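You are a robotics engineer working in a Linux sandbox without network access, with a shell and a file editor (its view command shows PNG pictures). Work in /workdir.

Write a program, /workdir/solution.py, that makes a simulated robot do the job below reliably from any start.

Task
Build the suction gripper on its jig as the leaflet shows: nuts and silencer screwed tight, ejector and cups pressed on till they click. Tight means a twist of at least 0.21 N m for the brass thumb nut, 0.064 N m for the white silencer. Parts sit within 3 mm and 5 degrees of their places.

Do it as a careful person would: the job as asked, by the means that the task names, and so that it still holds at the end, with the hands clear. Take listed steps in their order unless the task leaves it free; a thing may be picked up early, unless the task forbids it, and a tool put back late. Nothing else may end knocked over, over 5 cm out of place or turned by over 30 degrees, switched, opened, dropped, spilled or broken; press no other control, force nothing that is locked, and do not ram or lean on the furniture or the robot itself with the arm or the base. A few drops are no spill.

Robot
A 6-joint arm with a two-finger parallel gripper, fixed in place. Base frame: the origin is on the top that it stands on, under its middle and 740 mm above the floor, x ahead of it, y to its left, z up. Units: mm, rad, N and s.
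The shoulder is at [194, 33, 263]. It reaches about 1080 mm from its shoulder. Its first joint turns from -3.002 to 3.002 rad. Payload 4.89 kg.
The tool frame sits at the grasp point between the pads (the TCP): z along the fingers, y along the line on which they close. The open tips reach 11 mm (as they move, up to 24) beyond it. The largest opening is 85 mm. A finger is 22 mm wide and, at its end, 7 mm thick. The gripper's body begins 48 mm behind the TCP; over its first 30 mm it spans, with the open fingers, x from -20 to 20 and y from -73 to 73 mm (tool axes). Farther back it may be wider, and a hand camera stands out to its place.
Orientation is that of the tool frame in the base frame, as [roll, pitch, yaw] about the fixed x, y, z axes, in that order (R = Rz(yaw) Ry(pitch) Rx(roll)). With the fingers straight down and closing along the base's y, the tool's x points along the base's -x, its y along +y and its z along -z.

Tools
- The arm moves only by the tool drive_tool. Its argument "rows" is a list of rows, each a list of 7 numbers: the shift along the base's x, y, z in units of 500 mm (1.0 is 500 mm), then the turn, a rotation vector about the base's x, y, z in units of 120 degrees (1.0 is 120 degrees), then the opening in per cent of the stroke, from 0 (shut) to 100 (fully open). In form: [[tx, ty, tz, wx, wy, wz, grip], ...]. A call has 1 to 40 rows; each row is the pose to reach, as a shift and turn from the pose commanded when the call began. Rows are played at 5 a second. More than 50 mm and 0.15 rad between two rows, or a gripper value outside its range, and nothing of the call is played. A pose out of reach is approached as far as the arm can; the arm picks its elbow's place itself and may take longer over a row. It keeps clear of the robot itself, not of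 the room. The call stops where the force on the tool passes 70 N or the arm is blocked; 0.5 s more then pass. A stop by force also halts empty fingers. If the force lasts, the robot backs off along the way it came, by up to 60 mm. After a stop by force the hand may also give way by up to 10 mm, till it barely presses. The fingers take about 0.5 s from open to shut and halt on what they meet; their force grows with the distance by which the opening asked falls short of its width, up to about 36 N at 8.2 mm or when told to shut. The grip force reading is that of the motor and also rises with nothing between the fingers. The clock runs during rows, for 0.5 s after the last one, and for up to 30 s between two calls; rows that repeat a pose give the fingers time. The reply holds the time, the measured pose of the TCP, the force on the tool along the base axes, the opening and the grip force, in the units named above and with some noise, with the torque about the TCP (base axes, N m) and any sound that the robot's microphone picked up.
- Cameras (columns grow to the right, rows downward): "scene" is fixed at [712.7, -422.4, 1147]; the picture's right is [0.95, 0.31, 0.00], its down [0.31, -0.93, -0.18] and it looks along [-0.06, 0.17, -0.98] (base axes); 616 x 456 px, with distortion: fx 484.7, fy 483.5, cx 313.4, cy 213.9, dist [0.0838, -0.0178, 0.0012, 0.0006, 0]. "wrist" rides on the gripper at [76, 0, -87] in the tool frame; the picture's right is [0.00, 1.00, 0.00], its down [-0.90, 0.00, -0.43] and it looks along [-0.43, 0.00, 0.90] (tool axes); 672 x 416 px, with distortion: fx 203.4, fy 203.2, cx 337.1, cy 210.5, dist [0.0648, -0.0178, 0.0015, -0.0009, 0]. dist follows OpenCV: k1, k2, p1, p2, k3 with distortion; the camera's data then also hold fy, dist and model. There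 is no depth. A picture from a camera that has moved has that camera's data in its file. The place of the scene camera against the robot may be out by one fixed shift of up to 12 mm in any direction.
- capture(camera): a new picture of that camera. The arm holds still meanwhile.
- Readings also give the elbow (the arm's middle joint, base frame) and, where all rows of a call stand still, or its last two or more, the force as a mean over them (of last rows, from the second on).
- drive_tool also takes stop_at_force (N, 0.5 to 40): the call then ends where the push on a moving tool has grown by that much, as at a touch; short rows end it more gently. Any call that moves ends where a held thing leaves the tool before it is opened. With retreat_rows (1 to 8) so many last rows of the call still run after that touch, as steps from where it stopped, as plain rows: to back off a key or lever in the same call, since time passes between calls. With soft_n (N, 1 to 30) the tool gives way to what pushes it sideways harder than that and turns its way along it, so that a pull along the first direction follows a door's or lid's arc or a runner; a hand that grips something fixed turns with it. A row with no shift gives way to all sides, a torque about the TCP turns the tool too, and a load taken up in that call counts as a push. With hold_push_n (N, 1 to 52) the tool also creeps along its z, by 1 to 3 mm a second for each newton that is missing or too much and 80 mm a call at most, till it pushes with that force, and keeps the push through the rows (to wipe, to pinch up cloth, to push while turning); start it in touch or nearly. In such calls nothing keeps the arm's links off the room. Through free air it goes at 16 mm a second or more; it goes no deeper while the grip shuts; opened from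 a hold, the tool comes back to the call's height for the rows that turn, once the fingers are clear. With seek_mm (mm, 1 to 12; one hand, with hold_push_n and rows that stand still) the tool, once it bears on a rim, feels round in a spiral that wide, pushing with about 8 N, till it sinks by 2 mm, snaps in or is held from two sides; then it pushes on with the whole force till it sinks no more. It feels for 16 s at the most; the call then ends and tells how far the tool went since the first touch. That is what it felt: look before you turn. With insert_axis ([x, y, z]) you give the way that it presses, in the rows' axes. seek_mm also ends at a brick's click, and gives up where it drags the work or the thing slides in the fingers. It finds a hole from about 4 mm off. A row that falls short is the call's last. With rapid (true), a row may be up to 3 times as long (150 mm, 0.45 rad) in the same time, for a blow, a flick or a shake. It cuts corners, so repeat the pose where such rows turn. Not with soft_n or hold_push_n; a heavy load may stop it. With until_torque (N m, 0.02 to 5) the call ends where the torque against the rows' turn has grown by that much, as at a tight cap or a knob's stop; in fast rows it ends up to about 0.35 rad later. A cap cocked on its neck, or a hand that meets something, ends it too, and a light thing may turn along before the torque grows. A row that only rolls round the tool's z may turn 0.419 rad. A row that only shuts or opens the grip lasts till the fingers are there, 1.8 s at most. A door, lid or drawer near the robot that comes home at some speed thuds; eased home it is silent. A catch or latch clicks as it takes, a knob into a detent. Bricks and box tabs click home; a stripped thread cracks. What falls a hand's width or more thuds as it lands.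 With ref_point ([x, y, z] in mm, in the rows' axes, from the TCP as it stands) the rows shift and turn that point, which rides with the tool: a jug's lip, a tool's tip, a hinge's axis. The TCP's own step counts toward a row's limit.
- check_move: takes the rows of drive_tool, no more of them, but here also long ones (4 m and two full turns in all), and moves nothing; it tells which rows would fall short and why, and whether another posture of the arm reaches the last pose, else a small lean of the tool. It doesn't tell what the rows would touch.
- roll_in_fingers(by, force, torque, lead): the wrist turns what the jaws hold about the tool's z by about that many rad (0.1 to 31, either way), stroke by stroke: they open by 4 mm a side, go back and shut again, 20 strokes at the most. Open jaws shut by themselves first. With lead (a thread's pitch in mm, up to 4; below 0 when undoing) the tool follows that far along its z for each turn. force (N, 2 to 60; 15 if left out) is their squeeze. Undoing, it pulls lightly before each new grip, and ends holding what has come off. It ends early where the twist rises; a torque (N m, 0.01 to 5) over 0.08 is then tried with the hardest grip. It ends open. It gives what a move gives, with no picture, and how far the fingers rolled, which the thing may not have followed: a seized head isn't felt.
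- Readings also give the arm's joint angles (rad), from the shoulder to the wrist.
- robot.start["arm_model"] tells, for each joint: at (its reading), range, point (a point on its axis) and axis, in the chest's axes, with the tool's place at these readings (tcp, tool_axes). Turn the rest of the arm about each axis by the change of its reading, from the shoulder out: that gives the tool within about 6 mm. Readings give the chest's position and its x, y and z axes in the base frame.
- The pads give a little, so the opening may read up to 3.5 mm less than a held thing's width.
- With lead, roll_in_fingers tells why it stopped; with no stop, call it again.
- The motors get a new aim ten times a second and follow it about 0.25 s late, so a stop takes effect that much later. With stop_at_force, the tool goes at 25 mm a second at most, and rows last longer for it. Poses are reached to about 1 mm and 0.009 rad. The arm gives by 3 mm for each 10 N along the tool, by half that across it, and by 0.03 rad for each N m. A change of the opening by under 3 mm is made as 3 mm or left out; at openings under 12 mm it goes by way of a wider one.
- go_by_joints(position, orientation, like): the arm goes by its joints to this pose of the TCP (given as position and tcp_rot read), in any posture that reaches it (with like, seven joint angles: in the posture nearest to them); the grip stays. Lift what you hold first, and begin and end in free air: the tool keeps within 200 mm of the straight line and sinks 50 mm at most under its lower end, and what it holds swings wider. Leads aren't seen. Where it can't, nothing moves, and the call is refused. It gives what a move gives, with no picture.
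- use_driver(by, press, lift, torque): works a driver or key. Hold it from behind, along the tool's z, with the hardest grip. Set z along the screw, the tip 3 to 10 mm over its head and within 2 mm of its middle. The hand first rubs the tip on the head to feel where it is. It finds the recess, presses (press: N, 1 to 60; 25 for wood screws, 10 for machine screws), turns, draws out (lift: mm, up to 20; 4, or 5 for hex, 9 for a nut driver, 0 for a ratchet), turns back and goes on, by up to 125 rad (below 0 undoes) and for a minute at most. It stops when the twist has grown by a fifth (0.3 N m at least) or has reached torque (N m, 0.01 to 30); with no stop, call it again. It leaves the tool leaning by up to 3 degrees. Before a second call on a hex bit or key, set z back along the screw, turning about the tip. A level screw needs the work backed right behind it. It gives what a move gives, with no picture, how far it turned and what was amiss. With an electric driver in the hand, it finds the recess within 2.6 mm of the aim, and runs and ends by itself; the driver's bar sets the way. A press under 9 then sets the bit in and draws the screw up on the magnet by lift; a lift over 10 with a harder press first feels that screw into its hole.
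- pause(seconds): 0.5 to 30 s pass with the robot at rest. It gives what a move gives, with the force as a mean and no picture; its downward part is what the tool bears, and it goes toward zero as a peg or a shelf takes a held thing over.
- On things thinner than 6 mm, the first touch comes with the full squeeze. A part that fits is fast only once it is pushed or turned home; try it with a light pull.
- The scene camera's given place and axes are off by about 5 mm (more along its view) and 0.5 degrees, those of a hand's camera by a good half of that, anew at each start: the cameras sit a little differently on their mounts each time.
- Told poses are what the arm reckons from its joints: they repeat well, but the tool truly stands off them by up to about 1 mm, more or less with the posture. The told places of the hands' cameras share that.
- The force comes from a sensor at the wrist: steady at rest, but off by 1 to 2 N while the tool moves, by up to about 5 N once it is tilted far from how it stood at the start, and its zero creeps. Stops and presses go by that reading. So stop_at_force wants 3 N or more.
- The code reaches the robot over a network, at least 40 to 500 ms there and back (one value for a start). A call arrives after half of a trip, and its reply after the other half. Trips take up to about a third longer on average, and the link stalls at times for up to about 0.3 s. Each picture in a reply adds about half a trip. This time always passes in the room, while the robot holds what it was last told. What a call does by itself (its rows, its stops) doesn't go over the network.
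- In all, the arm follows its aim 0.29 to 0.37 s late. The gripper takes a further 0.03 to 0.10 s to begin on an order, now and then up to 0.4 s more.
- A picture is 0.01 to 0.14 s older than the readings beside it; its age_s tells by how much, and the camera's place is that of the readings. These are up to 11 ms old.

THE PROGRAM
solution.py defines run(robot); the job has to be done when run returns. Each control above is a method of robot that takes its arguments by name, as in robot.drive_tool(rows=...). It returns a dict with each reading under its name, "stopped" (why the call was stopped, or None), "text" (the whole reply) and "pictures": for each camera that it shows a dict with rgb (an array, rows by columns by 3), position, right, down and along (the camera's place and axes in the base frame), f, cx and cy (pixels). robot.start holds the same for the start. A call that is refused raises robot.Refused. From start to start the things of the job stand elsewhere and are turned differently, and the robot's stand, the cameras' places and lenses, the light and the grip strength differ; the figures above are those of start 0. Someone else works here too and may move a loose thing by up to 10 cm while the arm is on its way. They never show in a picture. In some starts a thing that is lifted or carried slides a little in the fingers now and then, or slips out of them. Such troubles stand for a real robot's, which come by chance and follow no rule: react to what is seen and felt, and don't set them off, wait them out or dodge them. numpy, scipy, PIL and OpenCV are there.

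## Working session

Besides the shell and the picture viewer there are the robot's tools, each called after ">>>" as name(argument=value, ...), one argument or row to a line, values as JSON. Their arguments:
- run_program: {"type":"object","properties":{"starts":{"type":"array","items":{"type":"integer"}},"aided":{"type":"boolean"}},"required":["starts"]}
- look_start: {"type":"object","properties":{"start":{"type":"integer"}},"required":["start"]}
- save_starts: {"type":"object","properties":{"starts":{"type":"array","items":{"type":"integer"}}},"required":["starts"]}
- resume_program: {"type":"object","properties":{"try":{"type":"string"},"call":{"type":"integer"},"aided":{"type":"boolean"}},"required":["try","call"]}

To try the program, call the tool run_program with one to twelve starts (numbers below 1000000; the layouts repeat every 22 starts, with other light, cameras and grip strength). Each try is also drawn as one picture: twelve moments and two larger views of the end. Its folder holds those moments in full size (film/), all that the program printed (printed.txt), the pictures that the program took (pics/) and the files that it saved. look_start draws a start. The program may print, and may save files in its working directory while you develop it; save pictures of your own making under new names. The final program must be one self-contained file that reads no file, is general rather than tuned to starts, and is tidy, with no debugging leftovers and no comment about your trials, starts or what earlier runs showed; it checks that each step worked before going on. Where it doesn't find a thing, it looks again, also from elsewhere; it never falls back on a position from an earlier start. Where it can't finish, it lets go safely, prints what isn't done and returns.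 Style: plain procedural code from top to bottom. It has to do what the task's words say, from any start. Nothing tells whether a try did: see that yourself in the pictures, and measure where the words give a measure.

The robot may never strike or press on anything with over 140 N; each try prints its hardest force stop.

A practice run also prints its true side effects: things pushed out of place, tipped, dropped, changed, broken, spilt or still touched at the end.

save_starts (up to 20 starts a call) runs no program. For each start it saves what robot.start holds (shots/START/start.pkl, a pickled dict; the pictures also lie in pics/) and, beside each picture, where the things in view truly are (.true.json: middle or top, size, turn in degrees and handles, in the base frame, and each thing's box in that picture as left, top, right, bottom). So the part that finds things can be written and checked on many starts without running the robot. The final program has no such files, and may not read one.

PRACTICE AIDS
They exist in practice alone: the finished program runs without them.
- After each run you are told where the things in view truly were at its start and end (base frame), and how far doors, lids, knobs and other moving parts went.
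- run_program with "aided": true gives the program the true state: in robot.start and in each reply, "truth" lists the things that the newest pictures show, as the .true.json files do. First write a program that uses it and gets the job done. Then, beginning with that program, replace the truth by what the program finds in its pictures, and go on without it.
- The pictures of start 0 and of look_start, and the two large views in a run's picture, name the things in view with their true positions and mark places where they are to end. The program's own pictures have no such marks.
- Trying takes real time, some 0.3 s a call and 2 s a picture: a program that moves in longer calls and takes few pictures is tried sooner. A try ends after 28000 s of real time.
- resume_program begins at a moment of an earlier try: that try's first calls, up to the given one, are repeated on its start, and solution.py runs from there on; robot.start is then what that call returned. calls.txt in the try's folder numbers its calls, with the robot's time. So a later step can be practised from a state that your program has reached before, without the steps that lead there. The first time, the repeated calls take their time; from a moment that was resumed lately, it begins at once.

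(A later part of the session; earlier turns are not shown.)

>>> run_program(
  starts=[164,166,167,168,169,171,173,174,175,176,180,194],
)

```text
start 164: the program ran to its end; ended at 1767 s after 1017 calls; force stops 0; side effects: none; picture: runs/048_start164/film.png
truly, at the start (base frame, mm): gripper spine middle [351.0, -221.0, 20.0], turned 4.0 degrees; black cup rail middle [425.0, 31.0, 23.0], turned -14.0 degrees; yellow buffer sleeve middle [444.0, -163.0, 10.0], turned -82.0 degrees; yellow buffer sleeve middle [726.0, -243.0, 11.0], turned -69.0 degrees; black cup rail middle [338.0, -5.0, 23.0], turned 5.0 degrees; yellow buffer sleeve middle [1085.0, -124.0, 10.0], turned 97.0 degrees; yellow buffer sleeve middle [948.0, -4.0, 19.0], turned 147.0 degrees; brass thumb nut middle [743.0, 84.0, 8.0], turned 163.0 degrees; blue suction cup middle [806.0, -250.0, 17.0], turned -165.0 degrees; blue suction cup middle [978.0, -91.0, 25.0], turned 95.0 degrees; brass thumb nut middle [629.0, -209.0, 8.0], turned 169.0 degrees; blue suction cup middle [956.0, 114.0, 17.0], turned 42.0 degrees; blue suction cup middle [913.0, -245.0, 17.0], turned 19.0 degrees; red vacuum ejector middle [235.0, -69.0, 13.0], turned -26.0 degrees; white silencer middle [690.0, -98.0, 21.0], turned -150.0 degrees
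truly, at the end (base frame, mm): gripper spine middle [600.0, -60.0, 60.0], turned 0.0 degrees; black cup rail middle [695.0, -60.0, 79.0], turned -180.0 degrees; yellow buffer sleeve middle [695.0, 20.0, 81.0], turned 91.0 degrees; yellow buffer sleeve middle [506.0, -141.0, 81.0], turned -69.0 degrees; black cup rail middle [505.0, -61.0, 79.0], turned 1.0 degrees; yellow buffer sleeve middle [504.0, 19.0, 81.0], turned -121.0 degrees; yellow buffer sleeve middle [695.0, -140.0, 81.0], turned 132.0 degrees; brass thumb nut middle [695.0, -59.0, 78.0], turned 115.0 degrees; blue suction cup middle [506.0, -141.0, 109.0], turned -164.0 degrees; blue suction cup middle [504.0, 19.0, 109.0], turned 95.0 degrees; brass thumb nut middle [505.0, -60.0, 78.0], turned 152.0 degrees; blue suction cup middle [695.0, -140.0, 109.0], turned 11.0 degrees; blue suction cup middle [695.0, 20.0, 109.0], turned -85.0 degrees; red vacuum ejector middle [600.0, -60.0, 69.0], turned 1.0 degrees; white silencer middle [600.0, -60.0, 91.0], turned -77.0 degrees; leaflet middle [604.0, 268.0, 133.0], turned 0.0 degrees
The gripper is built.

start 166: the program ran to its end; ended at 1719 s after 957 calls; force stops 0; side effects: none; picture: runs/048_start166/film.png
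truly, at the start (base frame, mm): gripper spine middle [208.0, -485.0, 20.0], turned -10.0 degrees; black cup rail middle [271.0, -317.0, 23.0], turned 0.0 degrees; yellow buffer sleeve middle [877.0, -344.0, 19.0], turned -43.0 degrees; yellow buffer sleeve middle [639.0, -515.0, 11.0], turned -54.0 degrees; black cup rail middle [201.0, -241.0, 23.0], turned 0.0 degrees; yellow buffer sleeve middle [843.0, -173.0, 11.0], turned 47.0 degrees; yellow buffer sleeve middle [493.0, -459.0, 11.0], turned 175.0 degrees; brass thumb nut middle [404.0, -251.0, 18.0], turned -123.0 degrees; blue suction cup middle [644.0, -407.0, 25.0], turned 93.0 degrees; blue suction cup middle [858.0, -415.0, 25.0], turned -110.0 degrees; brass thumb nut middle [390.0, -465.0, 8.0], turned -55.0 degrees; blue suction cup middle [581.0, -453.0, 17.0], turned -98.0 degrees; blue suction cup middle [649.0, -210.0, 17.0], turned -85.0 degrees; red vacuum ejector middle [38.0, -238.0, 13.0], turned -38.0 degrees; white silencer middle [501.0, -518.0, 11.0], turned -32.0 degrees; leaflet middle [463.0, -44.0, 133.0], turned -7.0 degrees
truly, at the end (base frame, mm): gripper spine middle [450.0, -310.0, 60.0], turned 0.0 degrees; black cup rail middle [545.0, -310.0, 79.0], turned -180.0 degrees; yellow buffer sleeve middle [355.0, -231.0, 81.0], turned -96.0 degrees; yellow buffer sleeve middle [545.0, -390.0, 81.0], turned -53.0 degrees; black cup rail middle [355.0, -311.0, 79.0], turned 0.0 degrees; yellow buffer sleeve middle [354.0, -391.0, 81.0], turned 23.0 degrees; yellow buffer sleeve middle [544.0, -230.0, 81.0], turned -169.0 degrees; brass thumb nut middle [355.0, -310.0, 78.0], turned 180.0 degrees; blue suction cup middle [545.0, -390.0, 109.0], turned 95.0 degrees; blue suction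 cup middle [355.0, -231.0, 109.0], turned -144.0 degrees; brass thumb nut middle [545.0, -309.0, 78.0], turned -58.0 degrees; blue suction cup middle [544.0, -230.0, 109.0], turned -95.0 degrees; blue suction cup middle [355.0, -391.0, 109.0], turned -115.0 degrees; red vacuum ejector middle [450.0, -310.0, 69.0], turned 0.0 degrees; white silencer middle [450.0, -310.0, 91.0], turned 16.0 degrees; leaflet middle [464.0, -41.0, 133.0], turned -7.0 degrees
The gripper is built.

start 167: the program ran to its end; ended at 1619 s after 869 calls; force stops 0; side effects: none; picture: runs/048_start167/film.png
truly, at the start (base frame, mm): gripper spine middle [381.0, -267.0, 20.0], turned -17.0 degrees; black cup rail middle [456.0, -51.0, 23.0], turned -2.0 degrees; yellow buffer sleeve middle [614.0, -319.0, 11.0], turned -19.0 degrees; yellow buffer sleeve middle [723.0, -70.0, 21.0], turned -116.0 degrees; black cup rail middle [366.0, -70.0, 23.0], turned 171.0 degrees; yellow buffer sleeve middle [928.0, -304.0, 11.0], turned -177.0 degrees; yellow buffer sleeve middle [723.0, -154.0, 21.0], turned 28.0 degrees; brass thumb nut middle [869.0, -306.0, 8.0], turned 84.0 degrees; blue suction cup middle [826.0, -105.0, 25.0], turned 128.0 degrees; blue suction cup middle [703.0, -295.0, 17.0], turned 136.0 degrees; brass thumb nut middle [1077.0, -216.0, 16.0], turned -98.0 degrees; blue suction cup middle [934.0, -4.0, 17.0], turned -31.0 degrees; blue suction cup middle [818.0, 39.0, 17.0], turned 41.0 degrees; red vacuum ejector middle [277.0, -115.0, 13.0], turned -14.0 degrees; white silencer middle [1101.0, -132.0, 12.0], turned 80.0 degrees
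truly, at the end (base frame, mm): gripper spine middle [650.0, -110.0, 60.0], turned 0.0 degrees; black cup rail middle [555.0, -110.0, 79.0], turned 0.0 degrees; yellow buffer sleeve middle [555.0, -30.0, 81.0], turned -3.0 degrees; yellow buffer sleeve middle [744.0, -31.0, 81.0], turned -103.0 degrees; black cup rail middle [745.0, -110.0, 79.0], turned 180.0 degrees; yellow buffer sleeve middle [744.0, -190.0, 81.0], turned -178.0 degrees; brass thumb nut middle [555.0, -110.0, 78.0], turned 52.0 degrees; blue suction cup middle [554.0, -190.0, 109.0], turned 114.0 degrees; blue suction cup middle [745.0, -30.0, 109.0], turned 152.0 degrees; brass thumb nut middle [745.0, -111.0, 78.0], turned -111.0 degrees; blue suction cup middle [744.0, -190.0, 109.0], turned -45.0 degrees; blue suction cup middle [555.0, -30.0, 109.0], turned 28.0 degrees; red vacuum ejector middle [650.0, -110.0, 69.0], turned 0.0 degrees; white silencer middle [650.0, -110.0, 91.0], turned -123.0 degrees; leaflet middle [666.0, 221.0, 133.0], turned -2.0 degrees
The gripper is built.

start 168: the program ran to its end; ended at 1664 s after 1070 calls; force stops 0; side effects: none; picture: runs/048_start168/film.png
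truly, at the start (base frame, mm): gripper spine middle [238.0, -536.0, 20.0], turned 1.0 degrees; black cup rail middle [306.0, -295.0, 23.0], turned -15.0 degrees; yellow buffer sleeve middle [805.0, -355.0, 19.0], turned 43.0 degrees; yellow buffer sleeve middle [892.0, -405.0, 19.0], turned -150.0 degrees; black cup rail middle [207.0, -347.0, 23.0], turned -2.0 degrees; yellow buffer sleeve middle [649.0, -344.0, 10.0], turned 88.0 degrees; yellow buffer sleeve middle [754.0, -211.0, 11.0], turned -150.0 degrees; brass thumb nut middle [743.0, -518.0, 12.0], turned -18.0 degrees; blue suction cup middle [852.0, -484.0, 25.0], turned -72.0 degrees; blue suction cup middle [484.0, -311.0, 27.0], turned -17.0 degrees; brass thumb nut middle [828.0, -555.0, 8.0], turned 113.0 degrees; blue suction cup middle [555.0, -543.0, 17.0], turned -177.0 degrees; blue suction cup middle [637.0, -422.0, 17.0], turned -132.0 degrees; red vacuum ejector middle [134.0, -299.0, 13.0], turned -13.0 degrees; white silencer middle [859.0, -272.0, 11.0], turned -54.0 degrees; leaflet middle [573.0, -52.0, 133.0], turned 4.0 degrees
truly, at the end (base frame, mm): gripper spine middle [500.0, -360.0, 60.0], turned 0.0 degrees; black cup rail middle [594.0, -360.0, 79.0], turned -1.0 degrees; yellow buffer sleeve middle [593.0, -440.0, 81.0], turned 27.0 degrees; yellow buffer sleeve middle [404.0, -439.0, 81.0], turned -166.0 degrees; black cup rail middle [405.0, -359.0, 79.0], turned -1.0 degrees; yellow buffer sleeve middle [595.0, -280.0, 81.0], turned -143.0 degrees; yellow buffer sleeve middle [405.0, -280.0, 81.0], turned 180.0 degrees; brass thumb nut middle [595.0, -361.0, 78.0], turned -53.0 degrees; blue suction cup middle [594.0, -440.0, 109.0], turned -87.0 degrees; blue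 suction cup middle [595.0, -280.0, 109.0], turned -3.0 degrees; brass thumb nut middle [405.0, -359.0, 78.0], turned 54.0 degrees; blue suction cup middle [406.0, -279.0, 109.0], turned -177.0 degrees; blue suction cup middle [404.0, -439.0, 109.0], turned -162.0 degrees; red vacuum ejector middle [500.0, -360.0, 69.0], turned 0.0 degrees; white silencer middle [500.0, -360.0, 91.0], turned -140.0 degrees; leaflet middle [574.0, -50.0, 133.0], turned 4.0 degrees
The gripper is built.

start 169: the program ran to its end; ended at 1888 s after 960 calls; force stops 0; side effects: none; picture: runs/048_start169/film.png
truly, at the start (base frame, mm): gripper spine middle [334.0, 150.0, 20.0], turned 34.0 degrees; black cup rail middle [139.0, 339.0, 23.0], turned 49.0 degrees; yellow buffer sleeve middle [311.0, 425.0, 21.0], turned -73.0 degrees; yellow buffer sleeve middle [679.0, 473.0, 11.0], turned 56.0 degrees; black cup rail middle [125.0, 241.0, 23.0], turned 42.0 degrees; yellow buffer sleeve middle [547.0, 638.0, 19.0], turned -10.0 degrees; yellow buffer sleeve middle [552.0, 775.0, 11.0], turned -87.0 degrees; brass thumb nut middle [453.0, 689.0, 8.0], turned 14.0 degrees; blue suction cup middle [834.0, 632.0, 17.0], turned -121.0 degrees; blue suction cup middle [404.0, 518.0, 27.0], turned -99.0 degrees; brass thumb nut middle [530.0, 587.0, 16.0], turned 81.0 degrees; blue suction cup middle [750.0, 544.0, 17.0], turned 75.0 degrees; blue suction cup middle [330.0, 603.0, 17.0], turned 142.0 degrees; red vacuum ejector middle [40.0, 177.0, 13.0], turned 41.0 degrees; white silencer middle [598.0, 592.0, 19.0], turned 35.0 degrees; leaflet middle [185.0, 714.0, 133.0], turned 43.0 degrees
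truly, at the end (base frame, mm): gripper spine middle [361.0, 417.0, 60.0], turned 45.0 degrees; black cup rail middle [428.0, 484.0, 79.0], turned 44.0 degrees; yellow buffer sleeve middle [236.0, 408.0, 81.0], turned -73.0 degrees; black cup rail middle [292.0, 350.0, 79.0], turned 44.0 degrees; yellow buffer sleeve middle [372.0, 541.0, 81.0], turned -9.0 degrees; yellow buffer sleeve middle [483.0, 427.0, 81.0], turned -101.0 degrees; brass thumb nut middle [428.0, 484.0, 78.0], turned -24.0 degrees; blue suction cup middle [348.0, 293.0, 109.0], turned -117.0 degrees; blue suction cup middle [237.0, 408.0, 109.0], turned -97.0 degrees; brass thumb nut middle [293.0, 350.0, 78.0], turned 46.0 degrees; blue suction cup middle [372.0, 542.0, 109.0], turned 90.0 degrees; blue suction cup middle [483.0, 427.0, 109.0], turned 126.0 degrees; red vacuum ejector middle [361.0, 417.0, 69.0], turned 45.0 degrees; white silencer middle [361.0, 417.0, 91.0], turned 110.0 degrees
The gripper is built.

start 171: the program ran to its end; ended at 1661 s after 859 calls; force stops 0; side effects: none; picture: runs/048_start171/film.png
truly, at the start (base frame, mm): gripper spine middle [305.0, -301.0, 20.0], turned -8.0 degrees; black cup rail middle [361.0, -100.0, 23.0], turned 6.0 degrees; yellow buffer sleeve middle [741.0, -359.0, 11.0], turned -132.0 degrees; yellow buffer sleeve middle [875.0, -357.0, 11.0], turned -160.0 degrees; black cup rail middle [276.0, -138.0, 23.0], turned -2.0 degrees; yellow buffer sleeve middle [725.0, -99.0, 19.0], turned 29.0 degrees; yellow buffer sleeve middle [867.0, -245.0, 19.0], turned 74.0 degrees; brass thumb nut middle [1023.0, -124.0, 8.0], turned 39.0 degrees; blue suction cup middle [480.0, -311.0, 17.0], turned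 109.0 degrees; blue suction cup middle [648.0, -279.0, 17.0], turned -15.0 degrees; brass thumb nut middle [857.0, -180.0, 16.0], turned 17.0 degrees; blue suction cup middle [764.0, -40.0, 17.0], turned -114.0 degrees; blue suction cup middle [833.0, -60.0, 17.0], turned -12.0 degrees; red vacuum ejector middle [181.0, -65.0, 13.0], turned 6.0 degrees; white silencer middle [653.0, -349.0, 11.0], turned 92.0 degrees; leaflet middle [656.0, 136.0, 133.0], turned 8.0 degrees
truly, at the end (base frame, mm): gripper spine middle [550.0, -160.0, 60.0], turned 0.0 degrees; black cup rail middle [644.0, -159.0, 79.0], turned 0.0 degrees; yellow buffer sleeve middle [644.0, -239.0, 81.0], turned -133.0 degrees; yellow buffer sleeve middle [454.0, -240.0, 81.0], turned -173.0 degrees; black cup rail middle [454.0, -160.0, 79.0], turned 0.0 degrees; yellow buffer sleeve middle [455.0, -80.0, 81.0], turned 12.0 degrees; yellow buffer sleeve middle [644.0, -80.0, 81.0], turned 74.0 degrees; brass thumb nut middle [645.0, -159.0, 78.0], turned -27.0 degrees; blue suction cup middle [455.0, -80.0, 109.0], turned 124.0 degrees; blue suction cup middle [644.0, -79.0, 109.0], turned 0.0 degrees; brass thumb nut middle [455.0, -161.0, 78.0], turned -32.0 degrees; blue suction cup middle [645.0, -239.0, 109.0], turned -126.0 degrees; blue suction cup middle [454.0, -240.0, 109.0], turned -44.0 degrees; red vacuum ejector middle [550.0, -160.0, 69.0], turned 179.0 degrees; white silencer middle [550.0, -160.0, 91.0], turned 168.0 degrees; leaflet middle [656.0, 136.0, 133.0], turned 8.0 degrees
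The gripper is built.

start 173: the program ran to its end; ended at 1934 s after 1182 calls; force stops 0; side effects: none; picture: runs/048_start173/film.png
truly, at the start (base frame, mm): gripper spine middle [502.0, -158.0, 20.0], turned 59.0 degrees; black cup rail middle [432.0, 97.0, 23.0], turned -135.0 degrees; yellow buffer sleeve middle [794.0, 126.0, 11.0], turned -126.0 degrees; yellow buffer sleeve middle [669.0, 50.0, 10.0], turned -137.0 degrees; black cup rail middle [417.0, 6.0, 23.0], turned 57.0 degrees; yellow buffer sleeve middle [856.0, 139.0, 11.0], turned -28.0 degrees; yellow buffer sleeve middle [764.0, 187.0, 21.0], turned 95.0 degrees; brass thumb nut middle [688.0, 186.0, 18.0], turned 3.0 degrees; blue suction cup middle [969.0, 540.0, 17.0], turned 83.0 degrees; blue suction cup middle [566.0, 194.0, 27.0], turned -57.0 degrees; brass thumb nut middle [760.0, 552.0, 8.0], turned 119.0 degrees; blue suction cup middle [938.0, 357.0, 25.0], turned 30.0 degrees; blue suction cup middle [915.0, 219.0, 17.0], turned -157.0 degrees; red vacuum ejector middle [324.0, -104.0, 13.0], turned 52.0 degrees; white silencer middle [762.0, 44.0, 11.0], turned -101.0 degrees
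truly, at the end (base frame, mm): gripper spine middle [608.0, 169.0, 60.0], turned 45.0 degrees; black cup rail middle [541.0, 102.0, 79.0], turned -135.0 degrees; yellow buffer sleeve middle [485.0, 158.0, 81.0], turned -125.0 degrees; black cup rail middle [675.0, 237.0, 79.0], turned 45.0 degrees; yellow buffer sleeve middle [619.0, 294.0, 81.0], turned 123.0 degrees; brass thumb nut middle [541.0, 102.0, 78.0], turned -59.0 degrees; blue suction cup middle [484.0, 159.0, 109.0], turned 39.0 degrees; blue suction cup middle [618.0, 294.0, 109.0], turned -46.0 degrees; brass thumb nut middle [675.0, 237.0, 78.0], turned 72.0 degrees; blue suction cup middle [598.0, 46.0, 109.0], turned 31.0 degrees; blue suction cup middle [731.0, 181.0, 109.0], turned -156.0 degrees; red vacuum ejector middle [608.0, 169.0, 69.0], turned -135.0 degrees; white silencer middle [608.0, 169.0, 91.0], turned 42.0 degrees; leaflet middle [311.0, 332.0, 133.0], turned 38.0 degrees
Trying again: the rail has left the fingers.
The gripper is built.

start 174: the program ran to its end; ended at 1808 s after 1023 calls; force stops 0; side effects: none; picture: runs/048_start174/film.png
truly, at the start (base frame, mm): gripper spine middle [412.0, -296.0, 20.0], turned 51.0 degrees; black cup rail middle [368.0, -44.0, 23.0], turned -133.0 degrees; yellow buffer sleeve middle [641.0, 369.0, 11.0], turned -36.0 degrees; yellow buffer sleeve middle [985.0, 336.0, 11.0], turned -142.0 degrees; black cup rail middle [291.0, -152.0, 23.0], turned 24.0 degrees; yellow buffer sleeve middle [756.0, 133.0, 19.0], turned 113.0 degrees; yellow buffer sleeve middle [791.0, 319.0, 19.0], turned 139.0 degrees; brass thumb nut middle [577.0, -146.0, 8.0], turned -78.0 degrees; blue suction cup middle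 [782.0, 1.0, 17.0], turned -62.0 degrees; blue suction cup middle [616.0, -53.0, 17.0], turned -62.0 degrees; brass thumb nut middle [899.0, 130.0, 8.0], turned 150.0 degrees; blue suction cup middle [529.0, 96.0, 27.0], turned -97.0 degrees; blue suction cup middle [711.0, 216.0, 25.0], turned -105.0 degrees; red vacuum ejector middle [490.0, -310.0, 13.0], turned 47.0 degrees; white silencer middle [848.0, 32.0, 11.0], turned -80.0 degrees; leaflet middle [352.0, 299.0, 133.0], turned 47.0 degrees
truly, at the end (base frame, mm): gripper spine middle [537.0, 28.0, 60.0], turned 45.0 degrees; black cup rail middle [469.0, -39.0, 79.0], turned -136.0 degrees; yellow buffer sleeve middle [525.0, -95.0, 81.0], turned -81.0 degrees; yellow buffer sleeve middle [414.0, 18.0, 81.0], turned 174.0 degrees; black cup rail middle [605.0, 95.0, 79.0], turned 45.0 degrees; yellow buffer sleeve middle [548.0, 152.0, 81.0], turned 113.0 degrees; yellow buffer sleeve middle [660.0, 38.0, 81.0], turned 111.0 degrees; brass thumb nut middle [605.0, 95.0, 78.0], turned -81.0 degrees; blue suction cup middle [414.0, 19.0, 109.0], turned -75.0 degrees; blue suction cup middle [548.0, 152.0, 109.0], turned -17.0 degrees; brass thumb nut middle [469.0, -39.0, 78.0], turned 86.0 degrees; blue suction cup middle [525.0, -96.0, 109.0], turned -144.0 degrees; blue suction cup middle [661.0, 38.0, 109.0], turned -122.0 degrees; red vacuum ejector middle [537.0, 28.0, 69.0], turned 45.0 degrees; white silencer middle [537.0, 28.0, 91.0], turned 56.0 degrees; leaflet middle [351.0, 300.0, 133.0], turned 47.0 degrees
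Trying again: the rail has left the fingers.
The gripper is built.

start 175: the program ran to its end; ended at 1483 s after 892 calls; force stops 0; side effects: none; picture: runs/048_start175/film.png
truly, at the start (base frame, mm): gripper spine middle [396.0, -129.0, 20.0], turned 161.0 degrees; black cup rail middle [418.0, 117.0, 23.0], turned -9.0 degrees; yellow buffer sleeve middle [614.0, -134.0, 11.0], turned -13.0 degrees; yellow buffer sleeve middle [1076.0, 147.0, 11.0], turned -8.0 degrees; black cup rail middle [319.0, 185.0, 23.0], turned -22.0 degrees; yellow buffer sleeve middle [786.0, -154.0, 11.0], turned 27.0 degrees; yellow buffer sleeve middle [838.0, -14.0, 19.0], turned -16.0 degrees; brass thumb nut middle [820.0, 159.0, 8.0], turned 143.0 degrees; blue suction cup middle [538.0, -1.0, 27.0], turned -126.0 degrees; blue suction cup middle [615.0, 86.0, 27.0], turned -86.0 degrees; brass thumb nut middle [718.0, -158.0, 8.0], turned 136.0 degrees; blue suction cup middle [1014.0, -106.0, 25.0], turned -108.0 degrees; blue suction cup middle [951.0, 18.0, 25.0], turned -132.0 degrees; red vacuum ejector middle [186.0, 106.0, 13.0], turned 29.0 degrees; white silencer middle [760.0, -30.0, 11.0], turned -170.0 degrees
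truly, at the end (base frame, mm): gripper spine middle [600.0, 40.0, 60.0], turned 180.0 degrees; black cup rail middle [695.0, 40.0, 79.0], turned 0.0 degrees; yellow buffer sleeve middle [504.0, -40.0, 81.0], turned -13.0 degrees; yellow buffer sleeve middle [695.0, 120.0, 81.0], turned 23.0 degrees; black cup rail middle [504.0, 41.0, 79.0], turned 0.0 degrees; yellow buffer sleeve middle [694.0, -40.0, 81.0], turned 25.0 degrees; yellow buffer sleeve middle [505.0, 121.0, 81.0], turned -2.0 degrees; brass thumb nut middle [695.0, 40.0, 78.0], turned 95.0 degrees; blue suction cup middle [504.0, -39.0, 109.0], turned -143.0 degrees; blue suction cup middle [695.0, 120.0, 109.0], turned -106.0 degrees; brass thumb nut middle [505.0, 41.0, 78.0], turned 120.0 degrees; blue suction cup middle [694.0, -40.0, 109.0], turned -108.0 degrees; blue suction cup middle [505.0, 121.0, 109.0], turned -130.0 degrees; red vacuum ejector middle [600.0, 40.0, 69.0], turned 1.0 degrees; white silencer middle [600.0, 40.0, 91.0], turned -60.0 degrees; leaflet middle [692.0, 315.0, 133.0], turned -7.0 degrees
Trying again: the cup is not where it was.
The gripper is built.

start 176: the program ran to its end; ended at 2022 s after 1110 calls; force stops 0; side effects: none; picture: runs/048_start176/film.png
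truly, at the start (base frame, mm): gripper spine middle [269.0, -267.0, 20.0], turned 6.0 degrees; black cup rail middle [411.0, -86.0, 23.0], turned 155.0 degrees; yellow buffer sleeve middle [903.0, -221.0, 19.0], turned 70.0 degrees; yellow buffer sleeve middle [1065.0, -18.0, 11.0], turned 21.0 degrees; black cup rail middle [311.0, -90.0, 23.0], turned 4.0 degrees; yellow buffer sleeve middle [789.0, -69.0, 19.0], turned -149.0 degrees; yellow buffer sleeve middle [874.0, -284.0, 11.0], turned 61.0 degrees; brass thumb nut middle [706.0, 6.0, 10.0], turned -165.0 degrees; blue suction cup middle [528.0, 35.0, 17.0], turned 173.0 degrees; blue suction cup middle [934.0, 45.0, 17.0], turned 80.0 degrees; brass thumb nut middle [814.0, 26.0, 8.0], turned 91.0 degrees; blue suction cup middle [830.0, -143.0, 25.0], turned 153.0 degrees; blue suction cup middle [688.0, -287.0, 17.0], turned 25.0 degrees; red vacuum ejector middle [197.0, -116.0, 13.0], turned 25.0 degrees; white silencer middle [857.0, -7.0, 11.0], turned 122.0 degrees
truly, at the end (base frame, mm): gripper spine middle [600.0, -110.0, 60.0], turned 0.0 degrees; black cup rail middle [505.0, -111.0, 79.0], turned -180.0 degrees; yellow buffer sleeve middle [695.0, -189.0, 81.0], turned 70.0 degrees; yellow buffer sleeve middle [506.0, -191.0, 81.0], turned -24.0 degrees; black cup rail middle [695.0, -109.0, 79.0], turned 0.0 degrees; yellow buffer sleeve middle [695.0, -30.0, 81.0], turned -144.0 degrees; yellow buffer sleeve middle [505.0, -31.0, 81.0], turned 168.0 degrees; brass thumb nut middle [695.0, -110.0, 78.0], turned 78.0 degrees; blue suction cup middle [504.0, -31.0, 109.0], turned 158.0 degrees; blue suction cup middle [694.0, -189.0, 109.0], turned 65.0 degrees; brass thumb nut middle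 [505.0, -110.0, 78.0], turned 19.0 degrees; blue suction cup middle [506.0, -191.0, 109.0], turned 141.0 degrees; blue suction cup middle [695.0, -29.0, 109.0], turned 42.0 degrees; red vacuum ejector middle [600.0, -110.0, 69.0], turned 0.0 degrees; white silencer middle [600.0, -110.0, 91.0], turned -43.0 degrees; leaflet middle [623.0, 176.0, 133.0], turned 0.0 degrees
Trying again: the silencer has left the fingers.
Trying again: the ejector has left the fingers.
Trying again: the silencer is not where it was.
Trying again: the fingers met something above the sleeve.
The gripper is built.

start 180: the program ran to its end; ended at 2373 s after 1190 calls; force stops 0; side effects: none; picture: runs/048_start180/film.png
truly, at the start (base frame, mm): gripper spine middle [278.0, -471.0, 20.0], turned 7.0 degrees; black cup rail middle [364.0, -248.0, 23.0], turned 154.0 degrees; yellow buffer sleeve middle [517.0, -221.0, 21.0], turned 92.0 degrees; yellow buffer sleeve middle [674.0, -273.0, 21.0], turned 142.0 degrees; black cup rail middle [275.0, -295.0, 23.0], turned 0.0 degrees; yellow buffer sleeve middle [884.0, -527.0, 11.0], turned -148.0 degrees; yellow buffer sleeve middle [800.0, -450.0, 19.0], turned 14.0 degrees; brass thumb nut middle [820.0, -397.0, 16.0], turned 11.0 degrees; blue suction cup middle [603.0, -386.0, 27.0], turned -88.0 degrees; blue suction cup middle [852.0, -160.0, 17.0], turned -10.0 degrees; brass thumb nut middle [525.0, -366.0, 18.0], turned -39.0 degrees; blue suction cup middle [953.0, -320.0, 25.0], turned 162.0 degrees; blue suction cup middle [941.0, -139.0, 17.0], turned 170.0 degrees; red vacuum ejector middle [210.0, -330.0, 13.0], turned 120.0 degrees; white silencer middle [747.0, -394.0, 19.0], turned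 17.0 degrees; leaflet middle [458.0, 5.0, 133.0], turned 7.0 degrees
truly, at the end (base frame, mm): gripper spine middle [550.0, -310.0, 60.0], turned 0.0 degrees; black cup rail middle [455.0, -311.0, 79.0], turned 0.0 degrees; yellow buffer sleeve middle [455.0, -231.0, 81.0], turned 90.0 degrees; yellow buffer sleeve middle [645.0, -389.0, 81.0], turned 112.0 degrees; black cup rail middle [645.0, -309.0, 79.0], turned 0.0 degrees; yellow buffer sleeve middle [455.0, -390.0, 81.0], turned 178.0 degrees; yellow buffer sleeve middle [645.0, -230.0, 81.0], turned 14.0 degrees; brass thumb nut middle [455.0, -310.0, 78.0], turned -70.0 degrees; blue suction cup middle [645.0, -229.0, 109.0], turned -61.0 degrees; blue suction cup middle [455.0, -391.0, 109.0], turned -50.0 degrees; brass thumb nut middle [645.0, -310.0, 78.0], turned -54.0 degrees; blue suction cup middle [454.0, -231.0, 109.0], turned 76.0 degrees; blue suction cup middle [644.0, -389.0, 109.0], turned 140.0 degrees; red vacuum ejector middle [550.0, -310.0, 69.0], turned 180.0 degrees; white silencer middle [550.0, -310.0, 91.0], turned 112.0 degrees; leaflet middle [457.0, 8.0, 133.0], turned 7.0 degrees
Trying again: the cup has left the fingers.
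Trying again: the nut has left the fingers.
The gripper is built.

start 194: the program ran to its end; ended at 1738 s after 931 calls; force stops 0; side effects: none; picture: runs/048_start194/film.png
truly, at the start (base frame, mm): gripper spine middle [253.0, -233.0, 20.0], turned 9.0 degrees; black cup rail middle [375.0, -53.0, 23.0], turned -6.0 degrees; yellow buffer sleeve middle [899.0, -272.0, 11.0], turned 132.0 degrees; yellow buffer sleeve middle [688.0, -7.0, 11.0], turned 21.0 degrees; black cup rail middle [579.0, -237.0, 23.0], turned 92.0 degrees; yellow buffer sleeve middle [961.0, -268.0, 11.0], turned -98.0 degrees; yellow buffer sleeve middle [772.0, -265.0, 11.0], turned -2.0 degrees; brass thumb nut middle [812.0, 107.0, 8.0], turned -154.0 degrees; blue suction cup middle [900.0, -108.0, 25.0], turned 34.0 degrees; blue suction cup middle [749.0, 82.0, 17.0], turned 167.0 degrees; brass thumb nut middle [720.0, -269.0, 8.0], turned -155.0 degrees; blue suction cup middle [695.0, -153.0, 17.0], turned 45.0 degrees; blue suction cup middle [858.0, -275.0, 17.0], turned -167.0 degrees; red vacuum ejector middle [307.0, -116.0, 13.0], turned -91.0 degrees; white silencer middle [979.0, -190.0, 19.0], turned -15.0 degrees
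truly, at the end (base frame, mm): gripper spine middle [550.0, -60.0, 60.0], turned 0.0 degrees; black cup rail middle [455.0, -59.0, 79.0], turned 180.0 degrees; yellow buffer sleeve middle [455.0, -138.0, 81.0], turned 117.0 degrees; yellow buffer sleeve middle [645.0, 20.0, 81.0], turned 6.0 degrees; black cup rail middle [645.0, -60.0, 79.0], turned 180.0 degrees; yellow buffer sleeve middle [645.0, -140.0, 81.0], turned -99.0 degrees; yellow buffer sleeve middle [455.0, 21.0, 81.0], turned 12.0 degrees; brass thumb nut middle [455.0, -59.0, 78.0], turned 144.0 degrees; blue suction cup middle [645.0, 20.0, 109.0], turned 34.0 degrees; blue suction cup middle [455.0, -139.0, 109.0], turned 137.0 degrees; brass thumb nut middle [645.0, -60.0, 78.0], turned -172.0 degrees; blue suction cup middle [645.0, -140.0, 109.0], turned -92.0 degrees; blue suction cup middle [455.0, 21.0, 109.0], turned -139.0 degrees; red vacuum ejector middle [550.0, -60.0, 69.0], turned 0.0 degrees; white silencer middle [550.0, -60.0, 91.0], turned -71.0 degrees; leaflet middle [478.0, 194.0, 133.0], turned -6.0 degrees
The gripper is built.
```

```bash
cd /workdir; for d in runs/048_*; do f=$d/log.txt; echo "${d:9} snap $(grep -o snap $f | wc -l) pop $(grep -o -w pop $f | wc -l) crack $(grep -c crack $f) screwed $(grep screwed $f | awk '{printf "%s ",$2}') torque-stops $(grep -c 'rose to the torque' $f) | fitted sleeves $(grep -A12 'let go sleeve' $f | grep -c 'colour sleeve .* 7[0-9]\.[0-9]*\]') real $(grep '^real' $f | cut -c6-9) | $(grep 'in after' $f | awk '{printf "%s ",$3}')"; done; grep 'rose to the torque' runs/048_start194/log.txt | cut -c1-260
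```

```text
start164 snap 6 pop 1 crack 0 screwed 7.5 7.3 2.5  torque-stops 6 | fitted sleeves 0 real 2471 | 3 3 3 3 3 4 3 3 3 3 3 4 4 13 3 
start166 snap 6 pop 1 crack 0 screwed 7.4 7.3 2.5  torque-stops 6 | fitted sleeves 0 real 2418 | 3 3 4 3 3 3 3 3 3 4 3 4 4 4 3 
start167 snap 5 pop 0 crack 0 screwed 7.2 7.4 2.5  torque-stops 6 | fitted sleeves 0 real 2252 | 5 3 3 3 3 4 3 3 3 3 4 4 4 3 3 
start168 snap 5 pop 0 crack 0 screwed 7.2 7.4 2.5  torque-stops 6 | fitted sleeves 1 real 2401 | 3 3 3 3 3 4 3 4 3 3 6 4 4 4 4 
start169 snap 5 pop 0 crack 0 screwed 7.4 7.3 2.5  torque-stops 6 | fitted sleeves 0 real 2427 | 4 3 3 3 3 3 3 5 3 3 4 4 4 4 3 
start171 snap 6 pop 1 crack 0 screwed 7.3 7.4 2.5  torque-stops 6 | fitted sleeves 0 real 2332 | 4 3 3 3 3 3 3 3 3 3 4 4 4 4 4 
start173 snap 5 pop 0 crack 0 screwed 7.3 7.3 2.5  torque-stops 6 | fitted sleeves 0 real 2761 | 12 3 3 3 3 3 3 3 4 3 3 4 4 4 3 
start174 snap 5 pop 0 crack 0 screwed 7.2 7.4 2.5  torque-stops 6 | fitted sleeves 0 real 2796 | 4 3 3 3 3 3 3 3 3 3 3 3 4 4 4 
start175 snap 6 pop 1 crack 0 screwed 7.4 7.4 2.5  torque-stops 6 | fitted sleeves 0 real 2136 | 5 3 3 3 3 3 3 3 3 3 3 4 4 3 3 
start176 snap 5 pop 0 crack 0 screwed 7.3 7.2 2.6  torque-stops 6 | fitted sleeves 1 real 2804 | 3 4 3 3 3 3 3 17 3 4 4 7 3 3 4 
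start180 snap 6 pop 1 crack 0 screwed 8.6 7.3 2.5  torque-stops 6 | fitted sleeves 0 real 2945 | 4 4 3 3 3 3 3 3 4 3 3 4 4 4 4 
start194 snap 5 pop 0 crack 0 screwed 7.4 7.3 2.5  torque-stops 6 | fitted sleeves 0 real 2718 | 3 3 3 3 3 4 3 3 4 3 3 4 4 4 3 
      #493 roll_ 0 [25, 1.25, 0.4] t938.3 p[455.0, -60.0, 97.4] F[0.1, 1.3, 0.0] w42.0/0.1 fingers rolled: 4.8 strokes: 4 stopped: the twist at the wrist rose to the torque asked for
      #494 roll_ 0 [25, 1.25, 0.4] t950.0 p[454.9, -60.0, 97.4] F[1.3, 0.6, -0.1] w42.0/0.0 fingers rolled: 0.0 strokes: 2 stopped: the twist at the wrist rose to the torque asked for
      #531 roll_ 0 [25, 1.25, 0.4] t1137.7 p[644.7, -61.4, 97.3] F[0.2, 0.0, -1.0] w42.0/0.0 fingers rolled: 2.513 strokes: 3 stopped: the twist at the wrist rose to the torque asked for
      #532 roll_ 0 [25, 1.25, 0.4] t1148.8 p[644.6, -61.3, 97.3] F[0.4, -0.1, -0.7] w42.0/0.1 fingers rolled: 0.0 strokes: 2 stopped: the twist at the wrist rose to the torque asked for
      #640 roll_ 0 [25, 0.9, 0.15] t1363.2 p[549.2, -60.1, 110.8] F[-0.1, -0.1, 0.2] w32.5/0.0 fingers rolled: 17.575 strokes: 8 stopped: the twist at the wrist rose to the torque asked for
      #641 roll_ 0 [25, 0.9, 0.15] t1374.5 p[549.1, -59.6, 111.0] F[0.8, -0.6, 0.8] w32.5/0.0 fingers rolled: 0.017 strokes: 2 stopped: the twist at the wrist rose to the torque asked for
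```

View /workdir/runs/048_start173/film.png

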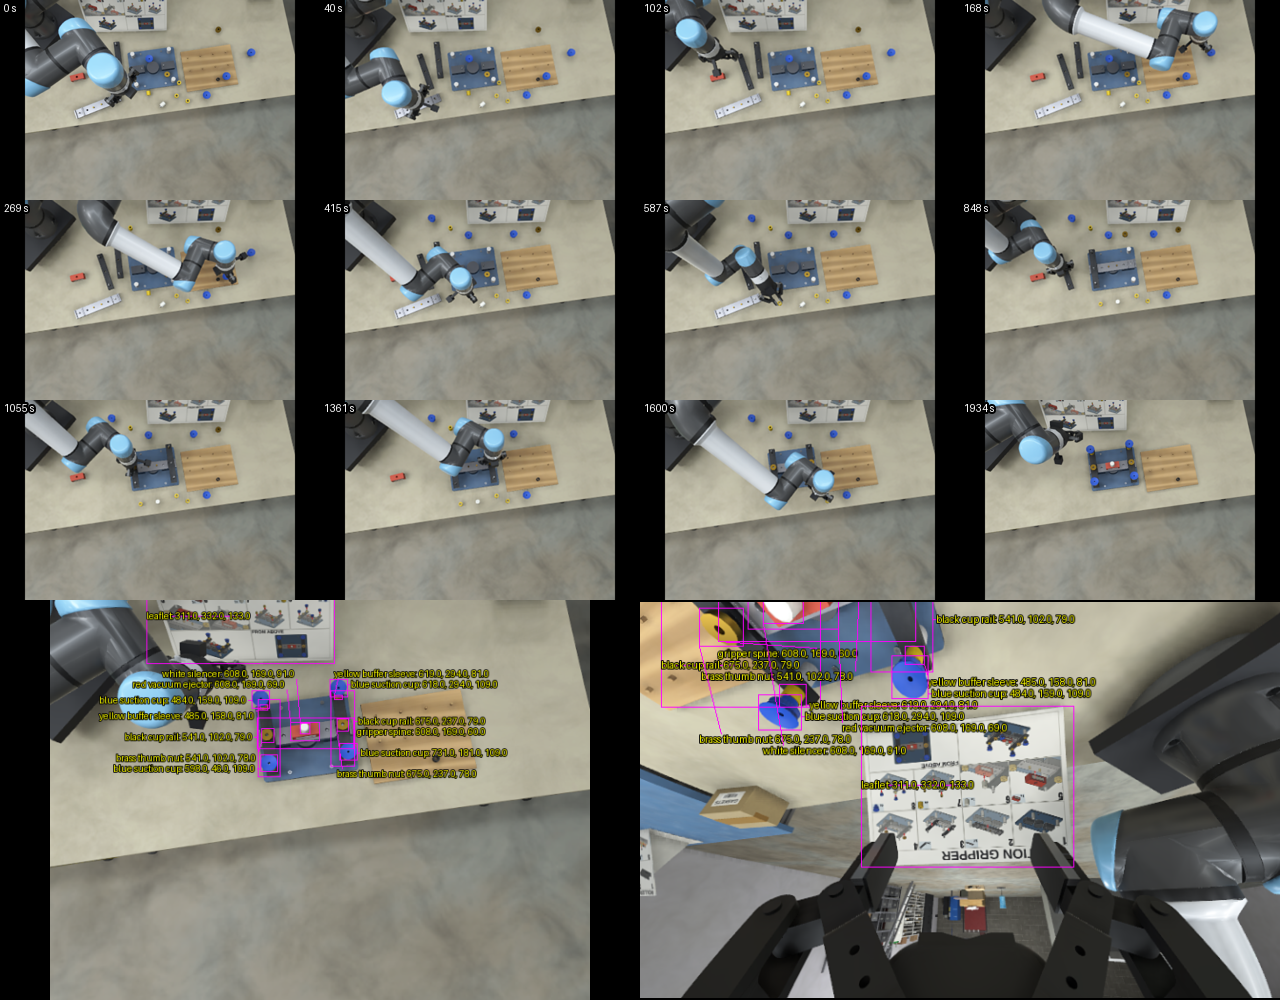

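```bash
cd /workdir && for s in 164 166 171 175 180; do echo $s; grep -n -w 'pop\|snap' runs/048_start$s/log.txt | cut -c1-250 | grep -A1 -B1 -w pop; done; grep -B3 -A6 -w pop runs/048_start164/log.txt | cut -c1-220; grep -c -w pop runs/04[126]*/log.txt | grep -v ':0' | tr '\n' ' '
```

```text
164
502:      #600 drive 14 [28] t1124.8 p[600.4, -60.1, 86.7] F[-1.7, 2.0, 0.2] w29.9/34.5 heard: snap stopped in row 11: FORCE
534:      #632 drive 10 [3.5] t1161.1 p[599.8, -60.3, 115.4] F[0.9, 1.3, 0.2] w22.1/34.8 heard: pop stopped in row 10: FORCE
719:      #824 drive 14 [28] t1477.0 p[505.0, -140.6, 129.5] F[-0.5, 2.0, 1.3] w39.1/34.9 heard: snap stopped in row 11: FORCE
166
455:      #564 drive 14 [28] t1112.9 p[448.4, -310.0, 86.1] F[0.1, 0.8, 0.1] w30.0/40.6 heard: snap stopped in row 10: FORCE
488:      #597 drive 10 [3.5] t1151.3 p[449.7, -310.2, 114.3] F[-0.5, -0.1, 0.1] w21.9/40.6 heard: pop stopped in row 10: FORCE
491:      #599 roll_ 0 [25, 0.9, 0.15] t1212.9 p[449.4, -310.2, 111.0] F[0.5, 0.6, -0.3] w32.4/0.0 heard: snap fingers rolled: 16.755 strokes: 6
171
413:      #491 drive 14 [28] t1042.2 p[550.9, -159.9, 87.2] F[1.0, -0.7, 1.4] w30.0/44.8 heard: snap stopped in row 13: FORCE
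448:      #528 drive 10 [3.5] t1086.3 p[549.7, -160.1, 113.8] F[0.3, -1.0, 1.2] w22.1/44.9 heard: pop stopped in row 10: FORCE
451:      #530 roll_ 0 [25, 0.9, 0.15] t1148.7 p[550.4, -160.9, 111.6] F[0.3, -1.3, 0.8] w32.4/0.0 heard: snap fingers rolled: 15.882 strokes: 6
175
445:      #535 drive 14 [28] t968.0 p[598.7, 39.9, 86.5] F[0.3, -1.9, -0.3] w29.9/29.3 heard: snap stopped in row 11: FORCE
478:      #568 drive 10 [3.5] t1003.1 p[598.7, 40.4, 114.5] F[0.5, -1.3, -1.0] w21.1/29.6 heard: pop stopped in row 10: FORCE
658:      #742 drive 14 [28] t1285.2 p[694.1, -40.0, 129.2] F[0.1, 1.0, 1.2] w38.8/29.4 heard: snap stopped in row 13: FORCE
180
618:      #794 drive 14 [28] t1654.8 p[549.7, -310.1, 87.0] F[-0.2, -1.4, -1.3] w30.0/36.2 heard: snap stopped in row 11: FORCE
651:      #829 drive 10 [3.5] t1703.3 p[548.7, -310.7, 114.4] F[-0.6, -1.6, -0.1] w21.6/35.7 heard: pop stopped in row 10: FORCE
654:      #831 roll_ 0 [25, 0.9, 0.15] t1768.2 p[549.2, -310.1, 110.6] F[0.0, -1.8, 0.2] w31.9/0.1 heard: snap fingers rolled: 16.057 strokes: 6
  feel silencer [599.6 -60.4 111.2] y-75.4 ax[-0.  0. -1.]
      #630 drive 1 [6] t1155.9 p[593.6, -62.2, 127.8] F[-0.8, 1.1, 1.2] w22.1/34.3
      #631 drive 8 [3.5] t1158.2 p[593.7, -62.1, 118.8] F[-0.5, 0.8, 1.2] w22.1/34.8 stopped in row 8: FORCE
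      #632 drive 10 [3.5] t1161.1 p[599.8, -60.3, 115.4] F[0.9, 1.3, 0.2] w22.1/34.8 heard: pop stopped in row 10: FORCE
  in after 3 calls at [0.2 0.1 4.2]
      #633 drive 9 [4, 0.15] t1163.8 p[599.9, -60.0, 114.8] F[-0.5, 1.2, 3.9] w22.1/35.3
      #634 roll_ 0 [25, 0.9, 0.15] t1231.3 p[599.9, -59.8, 112.7] F[-0.4, 1.1, 0.8] w33.3/0.0 fingers rolled: 17.436 strokes: 8 stopped: the twist at the wrist rose to the torque asked for
      #635 roll_ 0 [25, 0.9, 0.15] t1242.8 p[600.1, -60.3, 113.0] F[-0.3, 0.9, 0.3] w32.3/0.1 fingers rolled: 0.017 strokes: 2 stopped: the twist at the wrist rose to the torque asked for
  screwed 2.5
      #636 drive 3  t1244.2 p[600.1, -60.1, 163.4] F[0.0, 0.9, -0.4] w32.3/0.0
runs/041_start136/log.txt:1 runs/041_start141/log.txt:1 runs/042_start147/log.txt:1 runs/042_start153/log.txt:1 runs/046_start177/log.txt:1 
```

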